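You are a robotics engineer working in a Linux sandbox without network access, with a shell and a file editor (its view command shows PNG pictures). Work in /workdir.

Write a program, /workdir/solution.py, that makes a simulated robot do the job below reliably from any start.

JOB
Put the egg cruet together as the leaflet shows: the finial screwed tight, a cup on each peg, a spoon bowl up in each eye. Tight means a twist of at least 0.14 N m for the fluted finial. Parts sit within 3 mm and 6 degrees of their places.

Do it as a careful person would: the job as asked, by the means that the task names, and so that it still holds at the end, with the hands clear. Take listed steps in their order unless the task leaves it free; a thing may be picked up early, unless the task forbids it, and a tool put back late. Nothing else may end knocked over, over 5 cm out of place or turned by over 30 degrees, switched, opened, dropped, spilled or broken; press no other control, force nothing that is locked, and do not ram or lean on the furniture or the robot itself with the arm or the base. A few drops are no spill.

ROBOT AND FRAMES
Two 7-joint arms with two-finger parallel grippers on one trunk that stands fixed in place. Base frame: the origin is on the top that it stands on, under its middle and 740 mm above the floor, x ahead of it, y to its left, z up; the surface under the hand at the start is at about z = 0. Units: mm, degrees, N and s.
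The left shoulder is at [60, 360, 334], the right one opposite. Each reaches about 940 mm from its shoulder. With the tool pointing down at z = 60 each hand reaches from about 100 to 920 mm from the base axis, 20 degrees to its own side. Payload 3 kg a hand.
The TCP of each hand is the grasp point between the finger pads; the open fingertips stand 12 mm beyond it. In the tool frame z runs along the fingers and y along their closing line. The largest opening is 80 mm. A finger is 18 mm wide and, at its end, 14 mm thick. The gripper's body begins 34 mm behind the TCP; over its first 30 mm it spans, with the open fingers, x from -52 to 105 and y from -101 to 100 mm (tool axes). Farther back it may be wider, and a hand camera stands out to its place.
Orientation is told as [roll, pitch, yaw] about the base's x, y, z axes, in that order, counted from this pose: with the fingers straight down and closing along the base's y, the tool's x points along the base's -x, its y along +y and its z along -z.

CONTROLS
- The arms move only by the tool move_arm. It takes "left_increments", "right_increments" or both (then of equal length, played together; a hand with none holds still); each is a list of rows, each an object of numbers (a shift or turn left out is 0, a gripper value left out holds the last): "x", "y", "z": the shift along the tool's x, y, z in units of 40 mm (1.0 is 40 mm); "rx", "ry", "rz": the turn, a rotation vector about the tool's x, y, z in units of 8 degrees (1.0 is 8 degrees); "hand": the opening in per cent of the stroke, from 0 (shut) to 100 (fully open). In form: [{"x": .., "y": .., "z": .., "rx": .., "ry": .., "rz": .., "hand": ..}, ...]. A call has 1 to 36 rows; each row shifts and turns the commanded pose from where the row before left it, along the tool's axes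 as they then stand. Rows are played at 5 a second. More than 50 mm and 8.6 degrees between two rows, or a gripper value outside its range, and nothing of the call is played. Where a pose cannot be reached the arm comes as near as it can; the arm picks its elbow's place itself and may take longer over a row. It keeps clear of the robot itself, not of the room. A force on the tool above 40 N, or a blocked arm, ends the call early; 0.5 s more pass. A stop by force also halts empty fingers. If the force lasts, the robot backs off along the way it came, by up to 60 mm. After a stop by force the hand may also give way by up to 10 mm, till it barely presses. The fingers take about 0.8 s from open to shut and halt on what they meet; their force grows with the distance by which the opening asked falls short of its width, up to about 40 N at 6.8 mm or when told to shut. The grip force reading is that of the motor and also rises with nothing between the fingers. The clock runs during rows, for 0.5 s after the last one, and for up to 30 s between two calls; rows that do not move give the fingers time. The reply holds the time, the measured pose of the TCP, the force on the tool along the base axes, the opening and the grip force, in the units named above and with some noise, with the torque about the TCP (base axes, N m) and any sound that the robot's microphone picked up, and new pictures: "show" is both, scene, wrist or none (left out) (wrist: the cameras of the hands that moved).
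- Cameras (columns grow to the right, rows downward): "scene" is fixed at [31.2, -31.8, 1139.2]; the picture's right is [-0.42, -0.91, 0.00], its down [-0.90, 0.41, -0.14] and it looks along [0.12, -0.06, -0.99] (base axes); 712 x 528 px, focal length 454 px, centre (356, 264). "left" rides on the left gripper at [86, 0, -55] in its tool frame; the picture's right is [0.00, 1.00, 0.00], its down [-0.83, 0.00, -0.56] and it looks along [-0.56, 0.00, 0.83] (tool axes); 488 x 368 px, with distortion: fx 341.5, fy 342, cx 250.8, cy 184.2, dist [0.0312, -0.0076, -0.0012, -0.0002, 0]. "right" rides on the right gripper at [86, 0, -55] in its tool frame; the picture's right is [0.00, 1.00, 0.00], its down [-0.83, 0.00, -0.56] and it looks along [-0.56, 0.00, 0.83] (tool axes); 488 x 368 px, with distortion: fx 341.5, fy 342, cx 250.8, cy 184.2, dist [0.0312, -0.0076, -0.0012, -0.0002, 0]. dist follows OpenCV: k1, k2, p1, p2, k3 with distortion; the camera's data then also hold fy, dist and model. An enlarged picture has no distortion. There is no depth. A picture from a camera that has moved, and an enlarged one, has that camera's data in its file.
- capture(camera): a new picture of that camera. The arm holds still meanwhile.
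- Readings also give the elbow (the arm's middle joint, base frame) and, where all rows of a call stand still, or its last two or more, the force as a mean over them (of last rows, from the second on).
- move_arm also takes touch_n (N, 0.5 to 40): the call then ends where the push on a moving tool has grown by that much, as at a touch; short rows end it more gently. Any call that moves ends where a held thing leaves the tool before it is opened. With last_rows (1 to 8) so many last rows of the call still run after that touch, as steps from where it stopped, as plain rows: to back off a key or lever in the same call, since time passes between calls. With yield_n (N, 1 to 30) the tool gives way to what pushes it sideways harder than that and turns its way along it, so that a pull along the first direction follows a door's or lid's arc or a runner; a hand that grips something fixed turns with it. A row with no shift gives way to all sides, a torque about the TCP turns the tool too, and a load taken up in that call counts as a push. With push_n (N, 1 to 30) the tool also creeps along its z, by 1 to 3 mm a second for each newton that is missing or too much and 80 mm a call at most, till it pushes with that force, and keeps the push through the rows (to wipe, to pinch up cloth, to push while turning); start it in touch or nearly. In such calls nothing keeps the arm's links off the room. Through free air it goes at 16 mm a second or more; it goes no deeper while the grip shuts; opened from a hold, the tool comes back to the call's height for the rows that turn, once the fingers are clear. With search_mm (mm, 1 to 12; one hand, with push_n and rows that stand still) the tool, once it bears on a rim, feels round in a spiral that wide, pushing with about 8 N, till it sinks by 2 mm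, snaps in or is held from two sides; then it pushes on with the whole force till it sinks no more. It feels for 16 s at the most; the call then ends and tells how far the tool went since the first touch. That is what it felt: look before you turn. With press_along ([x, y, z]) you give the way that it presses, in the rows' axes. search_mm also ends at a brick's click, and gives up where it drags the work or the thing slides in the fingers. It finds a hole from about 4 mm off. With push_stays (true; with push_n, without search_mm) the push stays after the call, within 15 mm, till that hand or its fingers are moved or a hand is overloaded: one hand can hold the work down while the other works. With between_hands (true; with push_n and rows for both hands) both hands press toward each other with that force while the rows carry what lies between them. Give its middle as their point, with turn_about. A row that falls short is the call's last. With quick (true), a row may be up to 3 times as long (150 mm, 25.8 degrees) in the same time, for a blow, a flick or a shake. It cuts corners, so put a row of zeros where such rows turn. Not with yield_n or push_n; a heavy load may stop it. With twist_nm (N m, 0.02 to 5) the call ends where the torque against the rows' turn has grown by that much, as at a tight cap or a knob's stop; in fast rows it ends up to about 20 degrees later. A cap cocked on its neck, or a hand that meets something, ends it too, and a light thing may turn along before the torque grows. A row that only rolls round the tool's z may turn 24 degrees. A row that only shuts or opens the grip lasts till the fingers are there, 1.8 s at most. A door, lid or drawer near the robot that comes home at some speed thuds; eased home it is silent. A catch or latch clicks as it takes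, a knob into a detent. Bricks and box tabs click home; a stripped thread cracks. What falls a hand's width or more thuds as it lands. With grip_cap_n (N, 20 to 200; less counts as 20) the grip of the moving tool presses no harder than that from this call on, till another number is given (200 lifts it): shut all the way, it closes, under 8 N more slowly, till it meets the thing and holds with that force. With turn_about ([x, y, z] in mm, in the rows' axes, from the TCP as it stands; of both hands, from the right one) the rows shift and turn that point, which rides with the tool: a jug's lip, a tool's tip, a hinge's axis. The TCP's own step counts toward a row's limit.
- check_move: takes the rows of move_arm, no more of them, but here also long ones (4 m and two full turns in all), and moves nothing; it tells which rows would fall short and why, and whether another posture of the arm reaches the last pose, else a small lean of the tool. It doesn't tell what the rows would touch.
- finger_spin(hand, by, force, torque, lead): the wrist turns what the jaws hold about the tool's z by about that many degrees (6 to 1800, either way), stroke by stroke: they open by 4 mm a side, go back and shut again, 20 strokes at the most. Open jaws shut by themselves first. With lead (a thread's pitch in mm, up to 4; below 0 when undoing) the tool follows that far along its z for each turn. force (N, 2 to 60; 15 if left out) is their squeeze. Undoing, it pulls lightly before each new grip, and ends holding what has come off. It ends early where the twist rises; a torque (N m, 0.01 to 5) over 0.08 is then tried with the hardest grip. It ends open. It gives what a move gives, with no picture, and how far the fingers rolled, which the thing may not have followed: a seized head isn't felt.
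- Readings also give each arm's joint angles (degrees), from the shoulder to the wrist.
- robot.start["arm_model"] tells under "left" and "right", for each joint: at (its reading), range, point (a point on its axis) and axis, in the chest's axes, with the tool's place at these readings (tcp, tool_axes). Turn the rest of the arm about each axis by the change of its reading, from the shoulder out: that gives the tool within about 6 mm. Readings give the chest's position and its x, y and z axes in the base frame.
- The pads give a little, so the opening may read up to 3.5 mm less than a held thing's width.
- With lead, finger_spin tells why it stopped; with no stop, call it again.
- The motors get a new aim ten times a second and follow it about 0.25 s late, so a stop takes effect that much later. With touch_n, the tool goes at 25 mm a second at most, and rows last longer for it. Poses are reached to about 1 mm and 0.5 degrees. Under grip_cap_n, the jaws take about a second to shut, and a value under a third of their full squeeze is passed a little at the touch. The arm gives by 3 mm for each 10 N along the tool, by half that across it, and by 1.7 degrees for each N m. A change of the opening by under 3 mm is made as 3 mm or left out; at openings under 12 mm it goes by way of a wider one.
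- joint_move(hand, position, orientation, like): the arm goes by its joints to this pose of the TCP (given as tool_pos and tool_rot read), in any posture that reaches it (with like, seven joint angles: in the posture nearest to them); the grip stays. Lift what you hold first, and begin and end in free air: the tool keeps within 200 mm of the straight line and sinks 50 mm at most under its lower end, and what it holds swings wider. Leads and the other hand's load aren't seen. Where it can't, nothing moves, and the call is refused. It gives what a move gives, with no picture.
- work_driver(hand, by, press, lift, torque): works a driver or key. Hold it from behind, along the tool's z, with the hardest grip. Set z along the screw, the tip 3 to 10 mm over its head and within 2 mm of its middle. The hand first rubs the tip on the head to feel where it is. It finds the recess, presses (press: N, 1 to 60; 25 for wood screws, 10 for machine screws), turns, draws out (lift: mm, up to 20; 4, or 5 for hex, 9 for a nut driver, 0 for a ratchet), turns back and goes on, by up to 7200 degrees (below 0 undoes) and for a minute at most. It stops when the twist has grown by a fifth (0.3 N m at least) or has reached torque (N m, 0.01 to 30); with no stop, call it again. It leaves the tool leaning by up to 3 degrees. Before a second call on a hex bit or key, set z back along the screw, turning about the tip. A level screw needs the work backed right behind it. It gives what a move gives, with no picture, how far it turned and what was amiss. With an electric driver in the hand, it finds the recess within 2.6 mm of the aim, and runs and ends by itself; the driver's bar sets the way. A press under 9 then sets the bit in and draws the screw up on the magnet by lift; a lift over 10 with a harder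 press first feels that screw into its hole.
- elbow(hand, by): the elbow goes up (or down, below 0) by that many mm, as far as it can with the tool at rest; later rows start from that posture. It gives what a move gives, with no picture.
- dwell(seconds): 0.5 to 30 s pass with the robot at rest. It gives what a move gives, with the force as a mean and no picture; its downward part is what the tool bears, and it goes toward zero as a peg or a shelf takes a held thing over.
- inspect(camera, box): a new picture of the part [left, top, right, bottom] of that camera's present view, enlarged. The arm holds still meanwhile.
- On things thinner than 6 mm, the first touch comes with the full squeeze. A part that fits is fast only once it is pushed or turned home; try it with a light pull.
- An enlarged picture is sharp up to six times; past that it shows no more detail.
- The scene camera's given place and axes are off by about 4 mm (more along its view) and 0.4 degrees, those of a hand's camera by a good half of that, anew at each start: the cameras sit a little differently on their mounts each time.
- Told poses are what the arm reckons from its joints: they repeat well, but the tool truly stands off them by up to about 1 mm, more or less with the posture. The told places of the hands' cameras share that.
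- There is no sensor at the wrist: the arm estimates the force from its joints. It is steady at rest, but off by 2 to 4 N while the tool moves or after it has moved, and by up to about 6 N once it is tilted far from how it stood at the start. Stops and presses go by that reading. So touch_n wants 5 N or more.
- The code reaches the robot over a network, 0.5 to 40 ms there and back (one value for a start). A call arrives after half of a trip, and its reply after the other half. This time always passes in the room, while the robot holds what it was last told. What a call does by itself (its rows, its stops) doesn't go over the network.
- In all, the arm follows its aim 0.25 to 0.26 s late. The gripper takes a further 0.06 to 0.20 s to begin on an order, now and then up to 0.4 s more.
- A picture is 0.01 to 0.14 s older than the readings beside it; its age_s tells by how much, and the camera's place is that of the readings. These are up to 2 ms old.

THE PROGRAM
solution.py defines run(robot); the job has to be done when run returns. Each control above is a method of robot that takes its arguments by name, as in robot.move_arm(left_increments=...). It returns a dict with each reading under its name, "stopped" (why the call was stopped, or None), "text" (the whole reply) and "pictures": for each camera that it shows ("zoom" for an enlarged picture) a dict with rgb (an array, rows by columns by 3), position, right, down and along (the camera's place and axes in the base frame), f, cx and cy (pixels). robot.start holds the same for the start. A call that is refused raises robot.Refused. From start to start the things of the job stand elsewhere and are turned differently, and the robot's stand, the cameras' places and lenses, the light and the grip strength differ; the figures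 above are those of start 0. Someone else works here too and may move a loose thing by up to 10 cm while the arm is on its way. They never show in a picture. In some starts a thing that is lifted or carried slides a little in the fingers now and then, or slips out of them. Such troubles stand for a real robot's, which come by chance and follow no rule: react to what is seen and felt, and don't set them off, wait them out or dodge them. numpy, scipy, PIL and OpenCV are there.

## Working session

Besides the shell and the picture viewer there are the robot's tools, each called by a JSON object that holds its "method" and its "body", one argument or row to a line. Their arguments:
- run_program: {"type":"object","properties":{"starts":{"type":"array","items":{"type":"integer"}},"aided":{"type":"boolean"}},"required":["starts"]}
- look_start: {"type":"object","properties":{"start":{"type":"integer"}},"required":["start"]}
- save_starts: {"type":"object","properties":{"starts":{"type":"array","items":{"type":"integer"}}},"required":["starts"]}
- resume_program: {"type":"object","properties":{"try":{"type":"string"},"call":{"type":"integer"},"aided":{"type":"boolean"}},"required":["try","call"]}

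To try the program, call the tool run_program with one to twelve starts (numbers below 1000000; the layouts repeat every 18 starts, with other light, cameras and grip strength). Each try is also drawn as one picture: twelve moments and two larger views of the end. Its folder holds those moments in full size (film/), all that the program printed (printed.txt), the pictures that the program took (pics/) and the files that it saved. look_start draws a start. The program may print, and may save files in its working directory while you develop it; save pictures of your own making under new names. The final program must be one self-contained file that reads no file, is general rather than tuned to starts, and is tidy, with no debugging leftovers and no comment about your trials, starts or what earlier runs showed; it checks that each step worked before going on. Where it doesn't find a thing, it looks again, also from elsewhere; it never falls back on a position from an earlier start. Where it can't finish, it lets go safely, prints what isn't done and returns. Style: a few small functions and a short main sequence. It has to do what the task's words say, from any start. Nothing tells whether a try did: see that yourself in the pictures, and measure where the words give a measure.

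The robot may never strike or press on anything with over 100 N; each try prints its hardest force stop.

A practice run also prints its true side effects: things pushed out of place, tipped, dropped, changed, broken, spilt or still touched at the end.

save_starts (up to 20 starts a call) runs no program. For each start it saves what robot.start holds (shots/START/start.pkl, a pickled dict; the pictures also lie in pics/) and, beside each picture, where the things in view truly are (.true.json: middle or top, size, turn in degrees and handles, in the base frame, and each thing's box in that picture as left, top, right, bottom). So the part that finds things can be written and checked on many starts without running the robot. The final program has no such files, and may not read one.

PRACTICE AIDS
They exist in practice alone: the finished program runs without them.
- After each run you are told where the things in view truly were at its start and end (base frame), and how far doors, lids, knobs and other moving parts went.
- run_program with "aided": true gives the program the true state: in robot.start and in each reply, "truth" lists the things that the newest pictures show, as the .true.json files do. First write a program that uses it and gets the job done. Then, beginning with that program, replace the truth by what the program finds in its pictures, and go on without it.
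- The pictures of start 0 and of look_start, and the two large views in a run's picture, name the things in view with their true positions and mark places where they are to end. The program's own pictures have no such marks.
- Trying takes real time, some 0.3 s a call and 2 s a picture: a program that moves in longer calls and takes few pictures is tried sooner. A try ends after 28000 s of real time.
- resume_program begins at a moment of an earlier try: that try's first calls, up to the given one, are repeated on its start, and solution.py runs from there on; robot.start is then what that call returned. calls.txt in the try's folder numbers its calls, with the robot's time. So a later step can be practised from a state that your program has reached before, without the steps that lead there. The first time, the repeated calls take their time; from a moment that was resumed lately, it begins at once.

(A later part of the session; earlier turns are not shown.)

{"method": "run_program", "body": {
  "starts": [126,127,128,129,130,131,138,139,140,141,142,143]
}}

```text
start 126: the program ran to its end; ended at 1663 s after 851 calls; force stops 0; side effects: none; picture: runs/040_start126/film.png
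truly, at the start (base frame, mm): spoon rest middle [450.0, 40.0, 24.0], turned -90.0 degrees; cream column middle [356.0, 79.0, 29.0], turned 113.0 degrees; spoon carrier middle [442.0, -339.0, 17.0], turned -66.0 degrees; plated egg cup middle [273.0, 243.0, 36.0], turned 65.0 degrees; egg spoon middle [254.0, -365.0, 65.0], turned -90.0 degrees; plated egg cup middle [130.0, 158.0, 27.0], turned 52.0 degrees; egg spoon middle [254.0, -415.0, 65.0], turned -90.0 degrees; plated egg cup middle [438.0, 218.0, 36.0], turned -117.0 degrees; egg spoon middle [254.0, -465.0, 65.0], turned -90.0 degrees; plated egg cup middle [546.0, 272.0, 19.0], turned 4.0 degrees; egg spoon middle [314.0, -366.0, 65.0], turned -90.0 degrees; plated egg cup middle [481.0, 121.0, 36.0], turned 83.0 degrees; egg spoon middle [314.0, -415.0, 65.0], turned -90.0 degrees; plated egg cup middle [364.0, 200.0, 36.0], turned 132.0 degrees; egg spoon middle [314.0, -465.0, 65.0], turned -90.0 degrees; fluted finial middle [365.0, -329.0, 22.0], turned 37.0 degrees
truly, at the end (base frame, mm): spoon rest middle [355.0, -120.0, 40.0], turned -72.0 degrees; cream column middle [355.0, -121.0, 75.0], turned 167.0 degrees; spoon carrier middle [355.0, -119.0, 103.0], turned -89.0 degrees; black collar middle [355.0, -120.0, 118.0], turned -59.0 degrees; plated egg cup middle [288.0, -82.0, 52.0], turned -168.0 degrees; egg spoon middle [341.0, -146.0, 101.0], turned -30.0 degrees; plated egg cup middle [289.0, -159.0, 52.0], turned -111.0 degrees; egg spoon middle [371.0, -144.0, 101.0], turned 29.0 degrees; plated egg cup middle [421.0, -158.0, 52.0], turned -132.0 degrees; egg spoon middle [324.0, -121.0, 101.0], turned -91.0 degrees; plated egg cup middle [355.0, -45.0, 52.0], turned -149.0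 degrees; egg spoon middle [385.0, -118.0, 101.0], turned 89.0 degrees; plated egg cup middle [420.0, -82.0, 52.0], turned 40.0 degrees; egg spoon middle [369.0, -93.0, 101.0], turned 149.0 degrees; plated egg cup middle [355.0, -196.0, 52.0], turned 85.0 degrees; egg spoon middle [339.0, -94.0, 101.0], turned -150.0 degrees
Trying anew: the fingers met something at the carrier

start 127: the program ran to its end; ended at 1509 s after 771 calls; force stops 0; side effects: none; picture: runs/040_start127/film.png
truly, at the start (base frame, mm): spoon rest middle [450.0, 40.0, 24.0], turned -90.0 degrees; cream column middle [320.0, 46.0, 29.0], turned -151.0 degrees; spoon carrier middle [446.0, -324.0, 17.0], turned -71.0 degrees; plated egg cup middle [246.0, 224.0, 36.0], turned -100.0 degrees; egg spoon middle [254.0, -365.0, 65.0], turned -90.0 degrees; egg spoon middle [254.0, -415.0, 65.0], turned -90.0 degrees; plated egg cup middle [366.0, 123.0, 36.0], turned 175.0 degrees; egg spoon middle [254.0, -465.0, 65.0], turned -90.0 degrees; plated egg cup middle [331.0, 237.0, 36.0], turned 89.0 degrees; egg spoon middle [314.0, -366.0, 65.0], turned -90.0 degrees; plated egg cup middle [482.0, 263.0, 36.0], turned -47.0 degrees; egg spoon middle [314.0, -415.0, 65.0], turned -90.0 degrees; plated egg cup middle [400.0, 323.0, 18.0], turned -1.0 degrees; egg spoon middle [314.0, -465.0, 65.0], turned -90.0 degrees; fluted finial middle [355.0, -280.0, 29.0], turned -90.0 degrees; cruet leaflet middle [628.0, -97.0, 133.0], turned -88.0 degrees
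truly, at the end (base frame, mm): spoon rest middle [355.0, -120.0, 40.0], turned -57.0 degrees; cream column middle [355.0, -120.0, 75.0], turned -61.0 degrees; spoon carrier middle [355.0, -119.0, 103.0], turned 30.0 degrees; black collar middle [355.0, -120.0, 118.0], turned 142.0 degrees; plated egg cup middle [290.0, -157.0, 52.0], turned 110.0 degrees; egg spoon middle [370.0, -145.0, 101.0], turned 30.0 degrees; plated egg cup middle [421.0, -157.0, 52.0], turned -12.0 degrees; egg spoon middle [325.0, -119.0, 101.0], turned -90.0 degrees; plated egg cup middle [355.0, -195.0, 52.0], turned 158.0 degrees; egg spoon middle [340.0, -145.0, 101.0], turned -30.0 degrees; plated egg cup middle [289.0, -81.0, 52.0], turned -151.0 degrees; plated egg cup middle [420.0, -82.0, 52.0], turned -46.0 degrees; egg spoon middle [385.0, -119.0, 101.0], turned 90.0 degrees; plated egg cup middle [355.0, -44.0, 52.0], turned 120.0 degrees; egg spoon middle [340.0, -94.0, 101.0], turned -149.0 degrees; fluted finial middle [355.0, -120.0, 146.0], turned -50.0 degrees

start 128: the program ran to its end; ended at 1622 s after 818 calls; force stops 0; side effects: none; picture: runs/040_start128/film.png
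truly, at the start (base frame, mm): spoon rest middle [464.0, 38.0, 24.0], turned 93.0 degrees; cream column middle [373.0, 15.0, 29.0], turned -54.0 degrees; spoon carrier middle [482.0, -313.0, 17.0], turned 6.0 degrees; black collar middle [284.0, 141.0, 16.0], turned 58.0 degrees; plated egg cup middle [110.0, 33.0, 27.0], turned 172.0 degrees; egg spoon middle [254.0, -365.0, 65.0], turned -90.0 degrees; plated egg cup middle [219.0, 226.0, 36.0], turned -172.0 degrees; egg spoon middle [254.0, -415.0, 65.0], turned -90.0 degrees; plated egg cup middle [332.0, 103.0, 36.0], turned 95.0 degrees; egg spoon middle [254.0, -465.0, 65.0], turned -90.0 degrees; plated egg cup middle [383.0, 249.0, 36.0], turned -91.0 degrees; egg spoon middle [314.0, -366.0, 65.0], turned -90.0 degrees; plated egg cup middle [501.0, 134.0, 36.0], turned -36.0 degrees; egg spoon middle [314.0, -415.0, 65.0], turned -90.0 degrees; plated egg cup middle [322.0, 274.0, 36.0], turned -10.0 degrees; egg spoon middle [314.0, -465.0, 65.0], turned -90.0 degrees
truly, at the end (base frame, mm): spoon rest middle [355.0, -120.0, 40.0], turned 165.0 degrees; cream column middle [355.0, -120.0, 75.0], turned 150.0 degrees; spoon carrier middle [355.0, -120.0, 103.0], turned 92.0 degrees; plated egg cup middle [289.0, -157.0, 52.0], turned 6.0 degrees; egg spoon middle [371.0, -145.0, 101.0], turned 31.0 degrees; plated egg cup middle [290.0, -82.0, 52.0], turned -53.0 degrees; egg spoon middle [324.0, -121.0, 101.0], turned -89.0 degrees; plated egg cup middle [355.0, -196.0, 52.0], turned 49.0 degrees; egg spoon middle [341.0, -146.0, 101.0], turned -29.0 degrees; plated egg cup middle [420.0, -82.0, 52.0], turned -62.0 degrees; egg spoon middle [368.0, -93.0, 101.0], turned 150.0 degrees; plated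 egg cup middle [421.0, -158.0, 52.0], turned -112.0 degrees; egg spoon middle [385.0, -120.0, 101.0], turned 88.0 degrees; plated egg cup middle [356.0, -44.0, 52.0], turned 50.0 degrees; egg spoon middle [339.0, -95.0, 101.0], turned -149.0 degrees; fluted finial middle [355.0, -120.0, 146.0], turned 15.0 degrees
Trying anew: the column is not where it was seen

start 129: the program ran to its end; ended at 1616 s after 844 calls; force stops 0; side effects: none; picture: runs/040_start129/film.png
truly, at the start (base frame, mm): spoon rest middle [450.0, 40.0, 24.0], turned -90.0 degrees; cream column middle [328.0, 49.0, 29.0], turned 47.0 degrees; spoon carrier middle [450.0, -280.0, 17.0], turned -90.0 degrees; black collar middle [186.0, 244.0, 9.0], turned -85.0 degrees; plated egg cup middle [174.0, 2.0, 27.0], turned 109.0 degrees; egg spoon middle [254.0, -365.0, 65.0], turned -90.0 degrees; plated egg cup middle [130.0, 94.0, 27.0], turned -132.0 degrees; egg spoon middle [254.0, -415.0, 65.0], turned -90.0 degrees; plated egg cup middle [350.0, 135.0, 36.0], turned -90.0 degrees; egg spoon middle [254.0, -465.0, 65.0], turned -90.0 degrees; plated egg cup middle [492.0, 197.0, 36.0], turned -163.0 degrees; egg spoon middle [314.0, -366.0, 65.0], turned -90.0 degrees; plated egg cup middle [501.0, 275.0, 36.0], turned -23.0 degrees; egg spoon middle [314.0, -415.0, 65.0], turned -90.0 degrees; plated egg cup middle [417.0, 250.0, 36.0], turned 144.0 degrees; egg spoon middle [314.0, -465.0, 65.0], turned -90.0 degrees
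truly, at the end (base frame, mm): spoon rest middle [356.0, -120.0, 40.0], turned -75.0 degrees; cream column middle [355.0, -121.0, 75.0], turned 17.0 degrees; spoon carrier middle [355.0, -120.0, 103.0], turned -90.0 degrees; black collar middle [355.0, -120.0, 118.0], turned 38.0 degrees; plated egg cup middle [289.0, -82.0, 52.0], turned -162.0 degrees; egg spoon middle [369.0, -146.0, 101.0], turned 29.0 degrees; plated egg cup middle [289.0, -157.0, 52.0], turned 47.0 degrees; egg spoon middle [325.0, -121.0, 101.0], turned -90.0 degrees; plated egg cup middle [356.0, -195.0, 52.0], turned -100.0 degrees; egg spoon middle [340.0, -147.0, 101.0], turned -30.0 degrees; plated egg cup middle [422.0, -158.0, 52.0], turned -178.0 degrees; egg spoon middle [370.0, -94.0, 101.0], turned 147.0 degrees; plated egg cup middle [422.0, -82.0, 52.0], turned -53.0 degrees; egg spoon middle [384.0, -120.0, 101.0], turned 89.0 degrees; plated egg cup middle [355.0, -45.0, 52.0], turned 178.0 degrees; egg spoon middle [340.0, -95.0, 101.0], turned -150.0 degrees
Trying anew: the cup is not where it was seen

start 130: the program ran to its end; ended at 1706 s after 889 calls; force stops 0; side effects: none; picture: runs/040_start130/film.png
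truly, at the start (base frame, mm): spoon rest middle [450.0, 40.0, 24.0], turned -90.0 degrees; cream column middle [381.0, 8.0, 29.0], turned -87.0 degrees; spoon carrier middle [462.0, -338.0, 17.0], turned 93.0 degrees; black collar middle [210.0, 96.0, 16.0], turned -118.0 degrees; plated egg cup middle [267.0, 186.0, 36.0], turned 126.0 degrees; egg spoon middle [254.0, -365.0, 65.0], turned -90.0 degrees; plated egg cup middle [120.0, 245.0, 27.0], turned 70.0 degrees; egg spoon middle [254.0, -415.0, 65.0], turned -90.0 degrees; plated egg cup middle [343.0, 156.0, 36.0], turned -32.0 degrees; egg spoon middle [254.0, -465.0, 65.0], turned -90.0 degrees; plated egg cup middle [550.0, 279.0, 19.0], turned 96.0 degrees; egg spoon middle [314.0, -366.0, 65.0], turned -90.0 degrees; plated egg cup middle [421.0, 151.0, 36.0], turned 42.0 degrees; egg spoon middle [314.0, -415.0, 65.0], turned -90.0 degrees; plated egg cup middle [406.0, 233.0, 36.0], turned 80.0 degrees; egg spoon middle [314.0, -465.0, 65.0], turned -90.0 degrees
truly, at the end (base frame, mm): spoon rest middle [355.0, -120.0, 40.0], turned -60.0 degrees; cream column middle [356.0, -120.0, 75.0], turned 161.0 degrees; spoon carrier middle [356.0, -121.0, 103.0], turned -147.0 degrees; black collar middle [356.0, -120.0, 118.0], turned -114.0 degrees; plated egg cup middle [356.0, -196.0, 52.0], turned 39.0 degrees; egg spoon middle [372.0, -145.0, 101.0], turned 32.0 degrees; plated egg cup middle [290.0, -159.0, 52.0], turned -49.0 degrees; egg spoon middle [327.0, -122.0, 101.0], turned -88.0 degrees; plated egg cup middle [290.0, -82.0, 52.0], turned 30.0 degrees; egg spoon middle [342.0, -147.0, 101.0], turned -28.0 degrees; plated egg cup middle [356.0, -45.0, 52.0], turned -96.0 degrees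; egg spoon middle [369.0, -93.0, 101.0], turned 151.0 degrees; plated egg cup middle [422.0, -159.0, 52.0], turned 56.0 degrees; egg spoon middle [386.0, -120.0, 101.0], turned 91.0 degrees; plated egg cup middle [422.0, -83.0, 52.0], turned 52.0 degrees; egg spoon middle [339.0, -95.0, 101.0], turned -147.0 degrees
Trying anew: the column does not go on
Trying anew: the left hand did not get through: stopped in row 4 (left hand): the held thing left the tool; the commanded pose is now the measured one
Trying anew: the cup is not in the fingers (opening 28.8 mm)

start 131: the program ran to its end; ended at 2012 s after 957 calls; force stops 0; side effects: none; picture: runs/040_start131/film.png
truly, at the start (base frame, mm): spoon rest middle [450.0, 140.0, 24.0], turned -90.0 degrees; cream column middle [488.0, 55.0, 29.0], turned -43.0 degrees; spoon carrier middle [429.0, -236.0, 17.0], turned 88.0 degrees; black collar middle [155.0, 238.0, 7.0], turned -164.0 degrees; plated egg cup middle [284.0, 187.0, 36.0], turned 31.0 degrees; egg spoon middle [254.0, -265.0, 65.0], turned -90.0 degrees; plated egg cup middle [269.0, 360.0, 36.0], turned -165.0 degrees; egg spoon middle [254.0, -315.0, 65.0], turned -90.0 degrees; plated egg cup middle [549.0, 223.0, 18.0], turned -94.0 degrees; egg spoon middle [254.0, -365.0, 65.0], turned -90.0 degrees; plated egg cup middle [334.0, 292.0, 36.0], turned -176.0 degrees; egg spoon middle [314.0, -266.0, 65.0], turned -90.0 degrees; plated egg cup middle [400.0, 280.0, 36.0], turned 34.0 degrees; egg spoon middle [314.0, -315.0, 65.0], turned -90.0 degrees; plated egg cup middle [402.0, 355.0, 36.0], turned -178.0 degrees; egg spoon middle [314.0, -365.0, 65.0], turned -90.0 degrees
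truly, at the end (base frame, mm): spoon rest middle [355.0, -20.0, 40.0], turned -60.0 degrees; cream column middle [355.0, -19.0, 75.0], turned -105.0 degrees; spoon carrier middle [355.0, -19.0, 103.0], turned 30.0 degrees; plated egg cup middle [356.0, 56.0, 52.0], turned 46.0 degrees; egg spoon middle [254.0, -265.0, 65.0], turned -90.0 degrees; plated egg cup middle [290.0, 19.0, 52.0], turned -30.0 degrees; egg spoon middle [254.0, -315.0, 65.0], turned -90.0 degrees; plated egg cup middle [508.0, 263.0, 24.0], turned -127.0 degrees; egg spoon middle [254.0, -365.0, 65.0], turned -90.0 degrees; plated egg cup middle [420.0, 17.0, 52.0], turned -177.0 degrees; egg spoon middle [314.0, -266.0, 65.0], turned -90.0 degrees; plated egg cup middle [354.0, -96.0, 52.0], turned 5.0 degrees; egg spoon middle [314.0, -315.0, 65.0], turned -90.0 degrees; plated egg cup middle [420.0, -59.0, 52.0], turned 136.0 degrees; egg spoon middle [314.0, -365.0, 65.0], turned -90.0 degrees; fluted finial middle [355.0, -20.0, 146.0], turned 8.0 degrees
Trying anew: the left hand did not get through: stopped in row 4 (left hand): the held thing left the tool; the commanded pose is now the measured one
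Trying anew: the cup is not where it was seen
Trying anew: no loose cup was found
Trying anew: no loose cup was found
Trying anew: no loose cup was found
Trying anew: no loose cup was found
Trying anew: the cup is not where it was seen
Giving up: no loose cup was found. Not done: cup, spoon, spoon, spoon, spoon, spoon, spoon.

start 138: the program ran to its end; ended at 1398 s after 732 calls; force stops 0; side effects: none; picture: runs/040_start138/film.png
truly, at the start (base frame, mm): spoon rest middle [450.0, 40.0, 24.0], turned -90.0 degrees; cream column middle [373.0, 87.0, 29.0], turned -164.0 degrees; spoon carrier middle [482.0, -304.0, 17.0], turned 16.0 degrees; black collar middle [195.0, 264.0, 7.0], turned 126.0 degrees; plated egg cup middle [257.0, 73.0, 36.0], turned -150.0 degrees; egg spoon middle [254.0, -365.0, 65.0], turned -90.0 degrees; plated egg cup middle [98.0, 77.0, 27.0], turned -82.0 degrees; egg spoon middle [254.0, -415.0, 65.0], turned -90.0 degrees; plated egg cup middle [324.0, 169.0, 36.0], turned 140.0 degrees; egg spoon middle [254.0, -465.0, 65.0], turned -90.0 degrees; plated egg cup middle [379.0, 248.0, 36.0], turned -128.0 degrees; egg spoon middle [314.0, -366.0, 65.0], turned -90.0 degrees; plated egg cup middle [457.0, 146.0, 36.0], turned -5.0 degrees; egg spoon middle [314.0, -415.0, 65.0], turned -90.0 degrees; plated egg cup middle [552.0, 206.0, 19.0], turned 70.0 degrees; egg spoon middle [314.0, -465.0, 65.0], turned -90.0 degrees
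truly, at the end (base frame, mm): spoon rest middle [355.0, -120.0, 40.0], turned -59.0 degrees; cream column middle [355.0, -120.0, 75.0], turned -149.0 degrees; spoon carrier middle [356.0, -119.0, 103.0], turned 153.0 degrees; black collar middle [356.0, -119.0, 118.0], turned 180.0 degrees; plated egg cup middle [290.0, -81.0, 52.0], turned -90.0 degrees; egg spoon middle [372.0, -144.0, 101.0], turned 28.0 degrees; plated egg cup middle [289.0, -158.0, 52.0], turned 82.0 degrees; egg spoon middle [325.0, -120.0, 101.0], turned -93.0 degrees; plated egg cup middle [355.0, -196.0, 52.0], turned 95.0 degrees; egg spoon middle [342.0, -146.0, 101.0], turned -26.0 degrees; plated egg cup middle [421.0, -158.0, 52.0], turned 142.0 degrees; egg spoon middle [369.0, -92.0, 101.0], turned 145.0 degrees; plated egg cup middle [421.0, -82.0, 52.0], turned -35.0 degrees; egg spoon middle [386.0, -118.0, 101.0], turned 85.0 degrees; plated egg cup middle [356.0, -44.0, 52.0], turned -133.0 degrees; egg spoon middle [340.0, -94.0, 101.0], turned -147.0 degrees

start 139: the program ran to its end; ended at 1790 s after 912 calls; force stops 0; side effects: none; picture: runs/040_start139/film.png
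truly, at the start (base frame, mm): spoon rest middle [450.0, 140.0, 24.0], turned -90.0 degrees; cream column middle [328.0, 162.0, 29.0], turned 162.0 degrees; spoon carrier middle [463.0, -214.0, 17.0], turned 31.0 degrees; black collar middle [286.0, 371.0, 16.0], turned -107.0 degrees; plated egg cup middle [172.0, 95.0, 27.0], turned -56.0 degrees; egg spoon middle [254.0, -265.0, 65.0], turned -90.0 degrees; egg spoon middle [254.0, -315.0, 65.0], turned -90.0 degrees; plated egg cup middle [333.0, 248.0, 36.0], turned -72.0 degrees; plated egg cup middle [428.0, 379.0, 36.0], turned 168.0 degrees; egg spoon middle [314.0, -266.0, 65.0], turned -90.0 degrees; plated egg cup middle [406.0, 239.0, 36.0], turned -171.0 degrees; egg spoon middle [314.0, -315.0, 65.0], turned -90.0 degrees; plated egg cup middle [576.0, 400.0, 19.0], turned -48.0 degrees; egg spoon middle [314.0, -365.0, 65.0], turned -90.0 degrees; fluted finial middle [381.0, -178.0, 22.0], turned 63.0 degrees; cruet leaflet middle [629.0, -4.0, 133.0], turned -90.0 degrees
truly, at the end (base frame, mm): spoon rest middle [354.0, -20.0, 40.0], turned -59.0 degrees; cream column middle [354.0, -20.0, 75.0], turned -139.0 degrees; spoon carrier middle [354.0, -20.0, 103.0], turned 153.0 degrees; black collar middle [355.0, -21.0, 118.0], turned 172.0 degrees; plated egg cup middle [290.0, 18.0, 52.0], turned 49.0 degrees; egg spoon middle [371.0, -45.0, 101.0], turned 17.0 degrees; plated egg cup middle [290.0, -58.0, 52.0], turned -56.0 degrees; egg spoon middle [325.0, -22.0, 101.0], turned -90.0 degrees; plated egg cup middle [356.0, 56.0, 52.0], turned -24.0 degrees; egg spoon middle [341.0, -47.0, 101.0], turned -33.0 degrees; plated egg cup middle [420.0, -58.0, 52.0], turned 137.0 degrees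; egg spoon middle [368.0, 7.0, 101.0], turned 150.0 degrees; plated egg cup middle [421.0, 17.0, 52.0], turned -154.0 degrees; egg spoon middle [384.0, -19.0, 101.0], turned 90.0 degrees; plated egg cup middle [355.0, -95.0, 52.0], turned -26.0 degrees; egg spoon middle [338.0, 5.0, 101.0], turned -150.0 degrees
Trying anew: the left hand did not get through: out of reach

start 140: the program ran to its end; ended at 1646 s after 849 calls; force stops 0; side effects: none; picture: runs/040_start140/film.png
truly, at the start (base frame, mm): spoon rest middle [450.0, 40.0, 24.0], turned -90.0 degrees; cream column middle [488.0, -143.0, 29.0], turned 33.0 degrees; spoon carrier middle [414.0, -337.0, 17.0], turned -173.0 degrees; plated egg cup middle [234.0, 29.0, 36.0], turned 107.0 degrees; egg spoon middle [254.0, -365.0, 65.0], turned -90.0 degrees; egg spoon middle [254.0, -415.0, 65.0], turned -90.0 degrees; plated egg cup middle [332.0, 138.0, 36.0], turned 118.0 degrees; egg spoon middle [254.0, -465.0, 65.0], turned -90.0 degrees; plated egg cup middle [343.0, 269.0, 36.0], turned 25.0 degrees; egg spoon middle [314.0, -366.0, 65.0], turned -90.0 degrees; plated egg cup middle [470.0, 134.0, 36.0], turned -5.0 degrees; egg spoon middle [314.0, -415.0, 65.0], turned -90.0 degrees; plated egg cup middle [445.0, 198.0, 36.0], turned 11.0 degrees; egg spoon middle [314.0, -465.0, 65.0], turned -90.0 degrees; fluted finial middle [343.0, -303.0, 22.0], turned -18.0 degrees; cruet leaflet middle [622.0, -130.0, 133.0], turned -91.0 degrees
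truly, at the end (base frame, mm): spoon rest middle [355.0, -120.0, 40.0], turned -60.0 degrees; cream column middle [355.0, -120.0, 75.0], turned 167.0 degrees; spoon carrier middle [355.0, -120.0, 103.0], turned -88.0 degrees; plated egg cup middle [289.0, -81.0, 52.0], turned 165.0 degrees; egg spoon middle [371.0, -145.0, 101.0], turned 30.0 degrees; plated egg cup middle [289.0, -158.0, 52.0], turned -85.0 degrees; egg spoon middle [326.0, -121.0, 101.0], turned -90.0 degrees; plated egg cup middle [356.0, -44.0, 52.0], turned 148.0 degrees; egg spoon middle [342.0, -146.0, 101.0], turned -31.0 degrees; plated egg cup middle [420.0, -158.0, 52.0], turned 11.0 degrees; egg spoon middle [370.0, -94.0, 101.0], turned 148.0 degrees; plated egg cup middle [355.0, -196.0, 52.0], turned 10.0 degrees; egg spoon middle [385.0, -119.0, 101.0], turned 89.0 degrees; plated egg cup middle [420.0, -83.0, 52.0], turned 10.0 degrees; egg spoon middle [340.0, -94.0, 101.0], turned -149.0 degrees; fluted finial middle [355.0, -120.0, 146.0], turned 15.0 degrees

start 141: the program ran to its end; ended at 1572 s after 804 calls; force stops 0; side effects: none; picture: runs/040_start141/film.png
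truly, at the start (base frame, mm): spoon rest middle [450.0, 240.0, 24.0], turned -90.0 degrees; cream column middle [321.0, 215.0, 29.0], turned -36.0 degrees; spoon carrier middle [466.0, -106.0, 17.0], turned -76.0 degrees; black collar middle [115.0, 207.0, 7.0], turned -137.0 degrees; plated egg cup middle [257.0, 523.0, 18.0], turned -4.0 degrees; egg spoon middle [254.0, -165.0, 65.0], turned -90.0 degrees; plated egg cup middle [231.0, 312.0, 36.0], turned 177.0 degrees; egg spoon middle [254.0, -215.0, 65.0], turned -90.0 degrees; plated egg cup middle [318.0, 306.0, 36.0], turned -93.0 degrees; egg spoon middle [254.0, -265.0, 65.0], turned -90.0 degrees; plated egg cup middle [496.0, 525.0, 19.0], turned 90.0 degrees; egg spoon middle [314.0, -166.0, 65.0], turned -90.0 degrees; plated egg cup middle [426.0, 317.0, 36.0], turned -163.0 degrees; egg spoon middle [314.0, -215.0, 65.0], turned -90.0 degrees; plated egg cup middle [471.0, 408.0, 36.0], turned -177.0 degrees; egg spoon middle [314.0, -265.0, 65.0], turned -90.0 degrees
truly, at the end (base frame, mm): spoon rest middle [355.0, 81.0, 40.0], turned -60.0 degrees; cream column middle [356.0, 80.0, 75.0], turned 81.0 degrees; spoon carrier middle [356.0, 80.0, 103.0], turned 149.0 degrees; black collar middle [356.0, 80.0, 118.0], turned -138.0 degrees; plated egg cup middle [420.0, 41.0, 52.0], turned 45.0 degrees; egg spoon middle [370.0, 54.0, 101.0], turned 39.0 degrees; plated egg cup middle [290.0, 118.0, 52.0], turned -2.0 degrees; egg spoon middle [327.0, 81.0, 101.0], turned -91.0 degrees; plated egg cup middle [355.0, 156.0, 52.0], turned -48.0 degrees; egg spoon middle [341.0, 55.0, 101.0], turned -32.0 degrees; plated egg cup middle [355.0, 5.0, 52.0], turned 135.0 degrees; egg spoon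 middle [372.0, 105.0, 101.0], turned 150.0 degrees; plated egg cup middle [289.0, 42.0, 52.0], turned 106.0 degrees; egg spoon middle [385.0, 79.0, 101.0], turned 90.0 degrees; plated egg cup middle [421.0, 117.0, 52.0], turned 152.0 degrees; egg spoon middle [341.0, 107.0, 101.0], turned -151.0 degrees
Trying anew: the cup is not where it was seen

start 142: the program ran to its end; ended at 1576 s after 805 calls; force stops 0; side effects: none; picture: runs/040_start142/film.png
truly, at the start (base frame, mm): spoon rest middle [450.0, 40.0, 24.0], turned -90.0 degrees; cream column middle [502.0, -253.0, 29.0], turned -71.0 degrees; spoon carrier middle [433.0, -321.0, 17.0], turned -180.0 degrees; black collar middle [95.0, 146.0, 7.0], turned 51.0 degrees; plated egg cup middle [155.0, -4.0, 19.0], turned 87.0 degrees; egg spoon middle [254.0, -365.0, 65.0], turned -90.0 degrees; plated egg cup middle [252.0, 265.0, 36.0], turned 81.0 degrees; egg spoon middle [254.0, -415.0, 65.0], turned -90.0 degrees; plated egg cup middle [395.0, 182.0, 36.0], turned -179.0 degrees; egg spoon middle [254.0, -465.0, 65.0], turned -90.0 degrees; plated egg cup middle [365.0, 263.0, 36.0], turned 27.0 degrees; egg spoon middle [314.0, -366.0, 65.0], turned -90.0 degrees; plated egg cup middle [479.0, 210.0, 36.0], turned -84.0 degrees; egg spoon middle [314.0, -415.0, 65.0], turned -90.0 degrees; egg spoon middle [314.0, -465.0, 65.0], turned -90.0 degrees; fluted finial middle [501.0, -32.0, 22.0], turned 144.0 degrees
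truly, at the end (base frame, mm): spoon rest middle [355.0, -119.0, 40.0], turned -74.0 degrees; cream column middle [356.0, -120.0, 75.0], turned 155.0 degrees; spoon carrier middle [356.0, -120.0, 103.0], turned -88.0 degrees; plated egg cup middle [290.0, -158.0, 52.0], turned -36.0 degrees; egg spoon middle [371.0, -145.0, 101.0], turned 31.0 degrees; plated egg cup middle [421.0, -82.0, 52.0], turned 143.0 degrees; egg spoon middle [326.0, -121.0, 101.0], turned -89.0 degrees; plated egg cup middle [355.0, -195.0, 52.0], turned 151.0 degrees; egg spoon middle [342.0, -147.0, 101.0], turned -30.0 degrees; plated egg cup middle [420.0, -158.0, 52.0], turned -17.0 degrees; egg spoon middle [369.0, -94.0, 101.0], turned 149.0 degrees; plated egg cup middle [290.0, -82.0, 52.0], turned -99.0 degrees; egg spoon middle [385.0, -119.0, 101.0], turned 90.0 degrees; plated egg cup middle [355.0, -44.0, 52.0], turned -96.0 degrees; egg spoon middle [340.0, -95.0, 101.0], turned -149.0 degrees; fluted finial middle [355.0, -120.0, 146.0], turned 74.0 degrees

start 143: the program ran to its end; ended at 1922 s after 1001 calls; force stops 0; side effects: none; picture: runs/040_start143/film.png
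truly, at the start (base frame, mm): spoon rest middle [465.0, 152.0, 24.0], turned -6.0 degrees; cream column middle [337.0, 180.0, 29.0], turned -45.0 degrees; spoon carrier middle [414.0, -185.0, 17.0], turned -92.0 degrees; black collar middle [256.0, 235.0, 16.0], turned 10.0 degrees; egg spoon middle [254.0, -265.0, 65.0], turned -90.0 degrees; plated egg cup middle [211.0, 298.0, 36.0], turned -91.0 degrees; egg spoon middle [254.0, -315.0, 65.0], turned -90.0 degrees; plated egg cup middle [442.0, 426.0, 19.0], turned 2.0 degrees; egg spoon middle [254.0, -365.0, 65.0], turned -90.0 degrees; plated egg cup middle [374.0, 312.0, 36.0], turned 147.0 degrees; egg spoon middle [314.0, -266.0, 65.0], turned -90.0 degrees; plated egg cup middle [472.0, 231.0, 36.0], turned 3.0 degrees; egg spoon middle [314.0, -315.0, 65.0], turned -90.0 degrees; plated egg cup middle [466.0, 298.0, 36.0], turned 2.0 degrees; egg spoon middle [314.0, -365.0, 65.0], turned -90.0 degrees; fluted finial middle [329.0, -184.0, 22.0], turned 65.0 degrees
truly, at the end (base frame, mm): spoon rest middle [355.0, -20.0, 40.0], turned 30.0 degrees; cream column middle [355.0, -19.0, 75.0], turned -60.0 degrees; spoon carrier middle [355.0, -20.0, 103.0], turned -30.0 degrees; plated egg cup middle [355.0, 56.0, 52.0], turned 160.0 degrees; egg spoon middle [370.0, -45.0, 101.0], turned 29.0 degrees; plated egg cup middle [289.0, 18.0, 52.0], turned 105.0 degrees; egg spoon middle [326.0, -19.0, 101.0], turned -89.0 degrees; plated egg cup middle [356.0, -95.0, 52.0], turned 81.0 degrees; egg spoon middle [340.0, -46.0, 101.0], turned -29.0 degrees; plated egg cup middle [289.0, -59.0, 52.0], turned 10.0 degrees; egg spoon middle [371.0, 6.0, 101.0], turned 150.0 degrees; plated egg cup middle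 [420.0, -57.0, 52.0], turned 33.0 degrees; egg spoon middle [385.0, -20.0, 101.0], turned 90.0 degrees; plated egg cup middle [421.0, 19.0, 52.0], turned -12.0 degrees; egg spoon middle [340.0, 7.0, 101.0], turned -150.0 degrees; fluted finial middle [355.0, -20.0, 146.0], turned -37.0 degrees
Trying anew: the leaflet was not found
Trying anew: the leaflet was not found
Trying anew: the leaflet was not found
```

```bash
cd /workdir; for r in 126 130 139; do echo "== $r"; grep -B9 -A3 "!!" runs/040_start$r/log.txt | cut -c1-190; done
```

```text
== 126
[137 262s]   sees column d [-0.2  0.9 -0.   0.   0.   0. ] share 0.87 shown 1.00 ev 90 (355.3 79.2 9.0) ln 0.0
[145 274s] take gap 21.8 cpu 0
[150 282s]   usual d [-0.  -0.  -0.5  0.  -0.2  0. ] share 0.82 ev 40
[150 282s]   see_held column d [ 0.5  0.  -1.1  0.1 -1.   0.2] share 0.83 shown 0.57 ev 42 (355.1 -120.8 154.9) ln 1.1
[154 291s] lower True dz -0.5 cpu 0
[158 296s]   seen_in_seat column d [ 0.1  0.1 -0.3  0.1  0.   0. ] share 0.66 shown 1.00 ev 55 (354.6 -120.6 55.2) ln 0.1
[173 327s] choose_plan carrier [ 441. -338.   17.] right cost 0.6 | (442 -340 25) yaw -66 tilt 45 -> (356 -119 111) yaw 30 tilt 45 cpu 0
[174 327s]   sees carrier d [ 0.4 -1.3  0.   0.  -0.   0.5] share 0.75 shown 0.92 ev 328 (441.7 -339.8 9.1) ln 0.0
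[176 331s]   * move_arm row 4 (right hand): changed by as much as was asked;   [442.7, -341.6, 29.7] F [-1.4, -0.5, 1.3] gap 80.0
[176 331s] !! Trying anew: the fingers met something at the carrier
[183 338s]   sees carrier d [-3.1 -8.1  0.   0.   0.   7.1] share 0.02 shown 1.00 ev -279 (438.5 -347.9 9.1) ln 0.0
[183 338s] drop [('carrier', [442.0, -340.0, 17.0])] cpu 0
[184 338s] identify [ 431. -426.] -> ('carrier', [436.0, -415.4, 17.0], 0) cpu 2
== 130
[178 344s]   see_held column d [-10.5  -0.1  10.1  -0.1  -0.6  -0.2] share 0.82 shown 0.72 ev 56 (352.8 -122.4 138.3) ln 0.2
[180 350s]   * move_arm row 18 (right hand): changed by as much as was asked;   [359.3, -118.1, 91.1] F [2.0, 6.4, -3.9] gap 20.6
[181 351s]   * move_arm row 3 (right hand): changed by as much as was asked;   [359.3, -117.9, 88.5] F [1.6, 7.3, -3.9] gap 20.6
[182 357s]   * move_arm row 4 (right hand): it sank and bears again, or is held from two sides;   [358.9, -117.2, 87.9] F [2.2, 3.4, -4.9] gap 20.6
[183 358s]   * move_arm row 2 (right hand): changed by as much as was asked;   [359.3, -117.1, 87.8] F [0.5, 1.8, -5.8] gap 20.6
[184 364s]   * move_arm row 4 (right hand): it sank and bears again, or is held from two sides;   [360.6, -117.5, 85.8] F [-1.0, 2.6, -2.4] gap 20.6
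[185 364s]   * move_arm row 2 (right hand): changed by as much as was asked;   [360.6, -117.4, 85.8] F [-0.7, 2.1, -2.0] gap 20.6
[186 370s]   * move_arm row 4 (right hand): it sank and bears again, or is held from two sides;   [359.4, -117.9, 85.4] F [0.9, 3.1, -2.7] gap 20.6
[186 370s] lower False dz 8.2 cpu 0
[187 373s] !! Trying anew: the column does not go on
[192 381s]   usual d [ 0.6 -0.   1.7  0.   0.3  0. ] share 0.50 ev 17
[192 381s]   see_held column d [-5.3 -0.2  7.   0.1 -0.5  0.1] share 0.91 shown 0.70 ev 63 (416.7 -458.0 22.2) ln 0.5
[196 386s]   * move_arm row 3 (right hand): changed by as much as was asked;   [416.1, -464.3, 39.6] F [0.0, 2.3, -1.7] gap 20.6
--
[464 956s] take gap 41.3 cpu 0
[469 963s]   usual d [-0.4 -0.   0.9  0.   0.7  0. ] share 0.76 ev 67
[469 963s]   see_held cup d [-0.9 -0.1  1.4  0.2  0.6  0.1] share 0.80 shown 0.52 ev 76 (420.3 -157.6 54.3) ln 0.5
[473 970s] lower True dz -1.2 cpu 0
[477 974s]   seen_in_seat cup d [ 0.7 -0.6 -1.5 -0.1  0.5  0. ] share 0.88 shown 1.00 ev 173 (420.8 -158.4 24.0) ln 0.5
[486 989s] choose_plan cup [343. 156.  36.] left cost 0.2 | (344 155 60) yaw -15 tilt 37 -> (356 -196 76) yaw -59 tilt 38 cpu 1
[488 991s]   sees cup d [-0.6  0.3 -0.1  0.   0.   0. ] share 0.87 shown 1.00 ev 168 (342.2 156.1 8.9) ln 0.0
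[494 1000s] take gap 43.2 cpu 0
[496 1003s]   * move_arm row 4 (left hand): the held thing left the tool;   [344.3, 154.6, 165.0] F [-1.5, -1.3, 0.3] gap 15.1
[496 1003s] !! Trying anew: the left hand did not get through: stopped in row 4 (left hand): the held thing left the tool; the commanded pose is now the measured one
[499 1007s] drop [('cup', [342.0, 156.0, 140.0])] cpu 0
[504 1011s] identify [349. 148.] -> ('cup', [344.6, 155.5, 36.0], 0) cpu 3
[517 1036s] choose_plan cup [345. 156.  36.] right cost 0.3 | (345 157 60) yaw 59 tilt 45 -> (289 -81 76) yaw 120 tilt 45 cpu 2
[519 1038s]   sees cup d [-1.1 -0.9  0.  -0.   0.  -0. ] share 0.96 shown 1.00 ev 198 (343.4 154.7 9.0) ln 0.0
[527 1050s] take gap 43.2 cpu 0
[532 1058s]   usual d [-0.2  0.  -0.1 -0.   0.1 -0. ] share 0.84 ev 91
[532 1058s]   see_held cup d [-0.3  0.1 -0.1 -0.1  0.2 -0.1] share 0.86 shown 0.57 ev 93 (291.1 -84.2 56.8) ln 0.4
[536 1065s] lower True dz -1.0 cpu 0
[540 1070s]   seen_in_seat cup d [-0.8  0.2 -0.3 -0.1  0.4  0. ] share 0.92 shown 1.00 ev 187 (290.5 -83.6 25.2) ln 0.4
[549 1087s] choose_plan cup [268. 185.  36.] right cost 0.9 | (269 186 60) yaw 29 tilt 44 -> (356 -197 76) yaw -59 tilt 45 cpu 4
[551 1088s]   sees cup d [-1.6  0.3  0.1 -0.   0.  -0. ] share 0.95 shown 1.00 ev 196 (266.2 185.4 9.1) ln 0.0
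[559 1101s]   * move_arm row 4 (right hand): the held thing left the tool;   [268.7, 186.7, 84.6] F [-0.4, 2.0, -3.2] gap 28.8
[559 1101s] !! Trying anew: the cup is not in the fingers (opening 28.8 mm)
[562 1106s] drop [('cup', [267.0, 185.0, 61.0])] cpu 0
[567 1110s] identify [262. 193.] -> ('cup', [267.6, 185.4, 36.0], 0) cpu 3
[576 1126s] choose_plan cup [268. 185.  36.] right cost 0.9 | (269 186 60) yaw 29 tilt 44 -> (356 -197 76) yaw -59 tilt 45 cpu 4
== 139
[549 1067s] make_room done cpu 42
[565 1118s] approach refused left (26 191 50) yaw -164 tilt 51 cpu 2
[575 1118s] approach refused left (30 190 50) yaw -29 tilt 51 cpu 1
[582 1118s] approach refused left (25 191 50) yaw -179 tilt 59 cpu 2
[592 1118s] approach refused left (30 191 50) yaw -14 tilt 60 cpu 1
[599 1118s] approach refused left (25 191 50) yaw -164 tilt 59 cpu 2
[610 1168s] choose_plan cup [ 28. 192.  27.] left cost 28.6 | (30 190 50) yaw 150 tilt -51 -> (289 -59 76) yaw 60 tilt -52 cpu 40
[612 1170s]   sees cup d [ 1.3  0.9  0.1 -0.  -0.  -0. ] share 0.88 shown 0.58 ev 125 (29.7 192.9 0.1) ln 0.0
[614 1172s]   * move_arm reach  [30.8, 190.1, 108.6] F [-0.8, 0.4, 1.6] gap 58.6
[614 1172s] !! Trying anew: the left hand did not get through: out of reach
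[622 1189s] choose_plan none cpu 4
[622 1189s] choose_plan none cpu 4
[622 1189s] make_room done cpu 44
```

```bash
cd /workdir && echo == 131; grep -B4 -A40 "left the tool" runs/040_start131/log.txt | cut -c1-190 | head -60; echo == 143; grep -i leaflet runs/040_start143/log.txt | cut -c1-170; echo == 127; grep "seen_in_seat bowl" runs/040_start127/log.txt | cut -c1-170; rm -f v/m.png; cat mont.py; ls runs/040_start127/film
```

```text
== 131
[514 1019s] choose_plan none cpu 1
[525 1074s] choose_plan cup [548. 223.  19.] left cost 0.4 | (546 226 37) yaw 86 tilt 14 -> (423 317 44) yaw -30 tilt 29 cpu 3
[527 1075s]   sees cup d [ 0.9 -0.1 -0.5  0.  -0.3 -0.2] share 0.76 shown 1.00 ev 122 (522.7 224.5 15.1) ln 81.9
[535 1087s] take gap 53.8 cpu 0
[537 1089s]   * move_arm row 4 (left hand): the held thing left the tool;   [546.3, 227.5, 172.7] F [-0.1, -2.2, 2.5] gap 29.6
[537 1089s] !! Trying anew: the left hand did not get through: stopped in row 4 (left hand): the held thing left the tool; the commanded pose is now the measured one
[540 1093s] drop [('cup', [549.0, 224.0, 154.0])] cpu 0
[589 1198s] identify [489. 277.] -> ('cup', [510.0, 263.5, 19.5], 72) cpu 3
[599 1220s] choose_plan cup [510. 264.  19.] left cost 2.7 | (496 281 33) yaw -53 tilt -34 -> (285 -61 78) yaw -135 tilt 38 cpu 4
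[601 1221s]   sees cup d [-5.6  1.2  0.4 -0.  -0.2  0.8] share 0.40 shown 1.00 ev 16 (528.0 237.9 11.5) ln 71.9
[601 1221s] drop [('cup', [510.0, 264.0, 19.0])] cpu 0
[601 1221s] !! Trying anew: the cup is not where it was seen
[686 1418s] !! Trying anew: no loose cup was found
[728 1500s] !! Trying anew: no loose cup was found
[768 1591s] !! Trying anew: no loose cup was found
[806 1686s] !! Trying anew: no loose cup was found
[846 1766s] identify [516. 240.] -> ('cup', [509.9, 263.7, 19.5], 72) cpu 3
[861 1800s] choose_plan cup [510. 264.  19.] right cost 4.6 | (496 280 32) yaw 126 tilt 11 -> (284 -58 76) yaw 14 tilt -60 cpu 3
[863 1801s]   sees cup d [ 2.1  2.9  0.2  0.  -2.3 -0.2] share 0.46 shown 1.00 ev 31 (521.4 243.4 10.3) ln 69.5
[863 1801s] drop [('cup', [510.0, 264.0, 19.0])] cpu 0
[863 1801s] !! Trying anew: the cup is not where it was seen
[952 2003s] !! Giving up: no loose cup was found. Not done: cup, spoon, spoon, spoon, spoon, spoon, spoon.
[957 2012s] END real 3625 cpu 531
== 143
[44 90s]   find_leaflet leaflet d [-43.2  -0.4  -0.    0.    0.2   0.6] share 0.79 shown 0.48 ev 262 (531.6 -20.7 -0.0) ln 0.2
[49 100s]   find_leaflet leaflet d [-42.7  -2.5   0.    0.    0.5   0.6] share 0.61 shown 0.49 ev 307 (532.1 -22.7 0.0) ln 0.5
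[53 106s]   find_leaflet leaflet d [-41.7  -2.3   0.    0.    0.4   0.5] share 0.62 shown 0.47 ev 476 (533.2 -22.5 0.0) ln 0.4
[58 113s]   find_leaflet leaflet d [-41.2  -1.3   0.    0.    0.5   0.3] share 0.59 shown 0.45 ev 521 (533.6 -21.5 0.0) ln 0.5
[64 126s]   find_leaflet leaflet d [-42.3  -1.4   0.   -0.    0.7   0.3] share 0.59 shown 0.44 ev 633 (532.5 -21.6 0.0) ln 0.7
[64 126s] !! Trying anew: the leaflet was not found
[110 226s]   find_leaflet leaflet d [-43.3  -2.   -0.   -0.    0.2   0. ] share 0.77 shown 0.49 ev 251 (531.5 -20.4 -0.0) ln 0.2
[115 237s]   find_leaflet leaflet d [-42.4  -4.3   0.    0.    0.4  -0. ] share 0.56 shown 0.48 ev 254 (532.5 -22.7 0.0) ln 0.4
[119 242s]   find_leaflet leaflet d [-41.5  -4.   -0.   -0.    0.4  -0.2] share 0.63 shown 0.47 ev 486 (533.3 -22.4 -0.0) ln 0.4
[124 250s]   find_leaflet leaflet d [-41.6  -3.3   0.   -0.    0.6  -0.2] share 0.60 shown 0.45 ev 551 (533.2 -21.7 0.0) ln 0.6
[130 262s]   find_leaflet leaflet d [-42.2  -3.1   0.   -0.    0.7  -0.4] share 0.59 shown 0.44 ev 627 (532.6 -21.5 0.0) ln 0.7
[130 262s] !! Trying anew: the leaflet was not found
[176 360s]   find_leaflet leaflet d [-43.1  -2.1   0.   -0.    0.2  -0. ] share 0.79 shown 0.49 ev 259 (531.6 -20.5 0.0) ln 0.2
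[181 371s]   find_leaflet leaflet d [-42.5  -4.5   0.   -0.    0.4   0.1] share 0.59 shown 0.48 ev 282 (532.3 -23.0 0.0) ln 0.4
[185 376s]   find_leaflet leaflet d [-42.1  -4.5   0.    0.    0.4   0.1] share 0.64 shown 0.47 ev 513 (532.8 -22.9 0.0) ln 0.4
[190 384s]   find_leaflet leaflet d [-41.4  -3.2   0.   -0.    0.6  -0.3] share 0.58 shown 0.45 ev 504 (533.4 -21.7 0.0) ln 0.6
[196 396s]   find_leaflet leaflet d [-42.7  -3.6   0.   -0.    0.8  -0.1] share 0.64 shown 0.44 ev 761 (532.2 -22.0 0.0) ln 0.8
[196 396s] !! Trying anew: the leaflet was not found
[242 494s]   find_leaflet leaflet d [-43.5  -1.9  -0.   -0.    0.2  -0. ] share 0.79 shown 0.48 ev 258 (531.2 -20.3 -0.0) ln 0.2
[247 504s]   find_leaflet leaflet d [-43.3  -3.9   0.   -0.    0.4  -0.1] share 0.68 shown 0.48 ev 386 (531.5 -22.3 0.0) ln 0.4
== 127
[581 1157s]   seen_in_seat bowl d [-1.2 -1.8 -0.  -2.6 -0.4 -0.8] share 0.79 shown 1.00 ev 23 (365.4 -90.7 45.6) ln 2.6
[620 1237s]   seen_in_seat bowl d [ 0.1 -1.   0.   1.4  0.  -0.3] share 0.79 shown 1.00 ev 21 (384.0 -119.7 45.5) ln 1.4
[660 1310s]   seen_in_seat bowl d [-0.7  0.4  0.  -0.   0.2  0.2] share 0.83 shown 1.00 ev 28 (338.7 -92.8 45.5) ln 0.2
[696 1373s]   seen_in_seat bowl d [-2.1  0.   0.   1.   0.1 -0.1] share 0.87 shown 1.00 ev 29 (369.4 -147.9 45.5) ln 1.0
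[732 1436s]   seen_in_seat bowl d [-0.1 -0.2  0.   0.7  1.  -0.5] share 0.86 shown 1.00 ev 29 (322.9 -119.3 45.6) ln 1.3
[767 1498s]   seen_in_seat bowl d [-1.1  0.5  0.  -0.8  1.3 -0.2] share 0.82 shown 1.00 ev 27 (338.4 -148.0 45.6) ln 1.5
import sys,cv2,numpy as np,glob
def mont(files,out,cols=2,scale=1.0,rot=False):
    ims=[]
    for f in files:
        im=cv2.imread(f) if isinstance(f,str) else f
        if rot: im=im[::-1,::-1].copy()
        if scale!=1: im=cv2.resize(im,None,fx=scale,fy=scale,interpolation=cv2.INTER_CUBIC if scale>1 else cv2.INTER_AREA)
        if isinstance(f,str): cv2.putText(im,f.split('/')[-1][:-4],(3,12),0,0.42,(0,255,255),1)
        ims.append(im)
    h=max(i.shape[0] for i in ims); w=max(i.shape[1] for i in ims)
    rows=(len(ims)+cols-1)//cols
    M=np.zeros((rows*h,cols*w,3),np.uint8)
    for k,im in enumerate(ims): M[k//cols*h:k//cols*h+im.shape[0],k%cols*w:k%cols*w+im.shape[1]]=im
    cv2.imwrite(out,M)
if __name__=='__main__':
    a=sys.argv[1:]; cols=int(a[0]); scale=float(a[1]); rot=a[2]=='r'
    mont(a[3:],'/workdir/v/m.png',cols,scale,rot)
00_0s.png
01_34s.png
02_87s.png
03_141s.png
04_200s.png
05_320s.png
06_453s.png
07_798s.png
08_940s.png
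09_1100s.png
10_1357s.png
11_1509s.png
```

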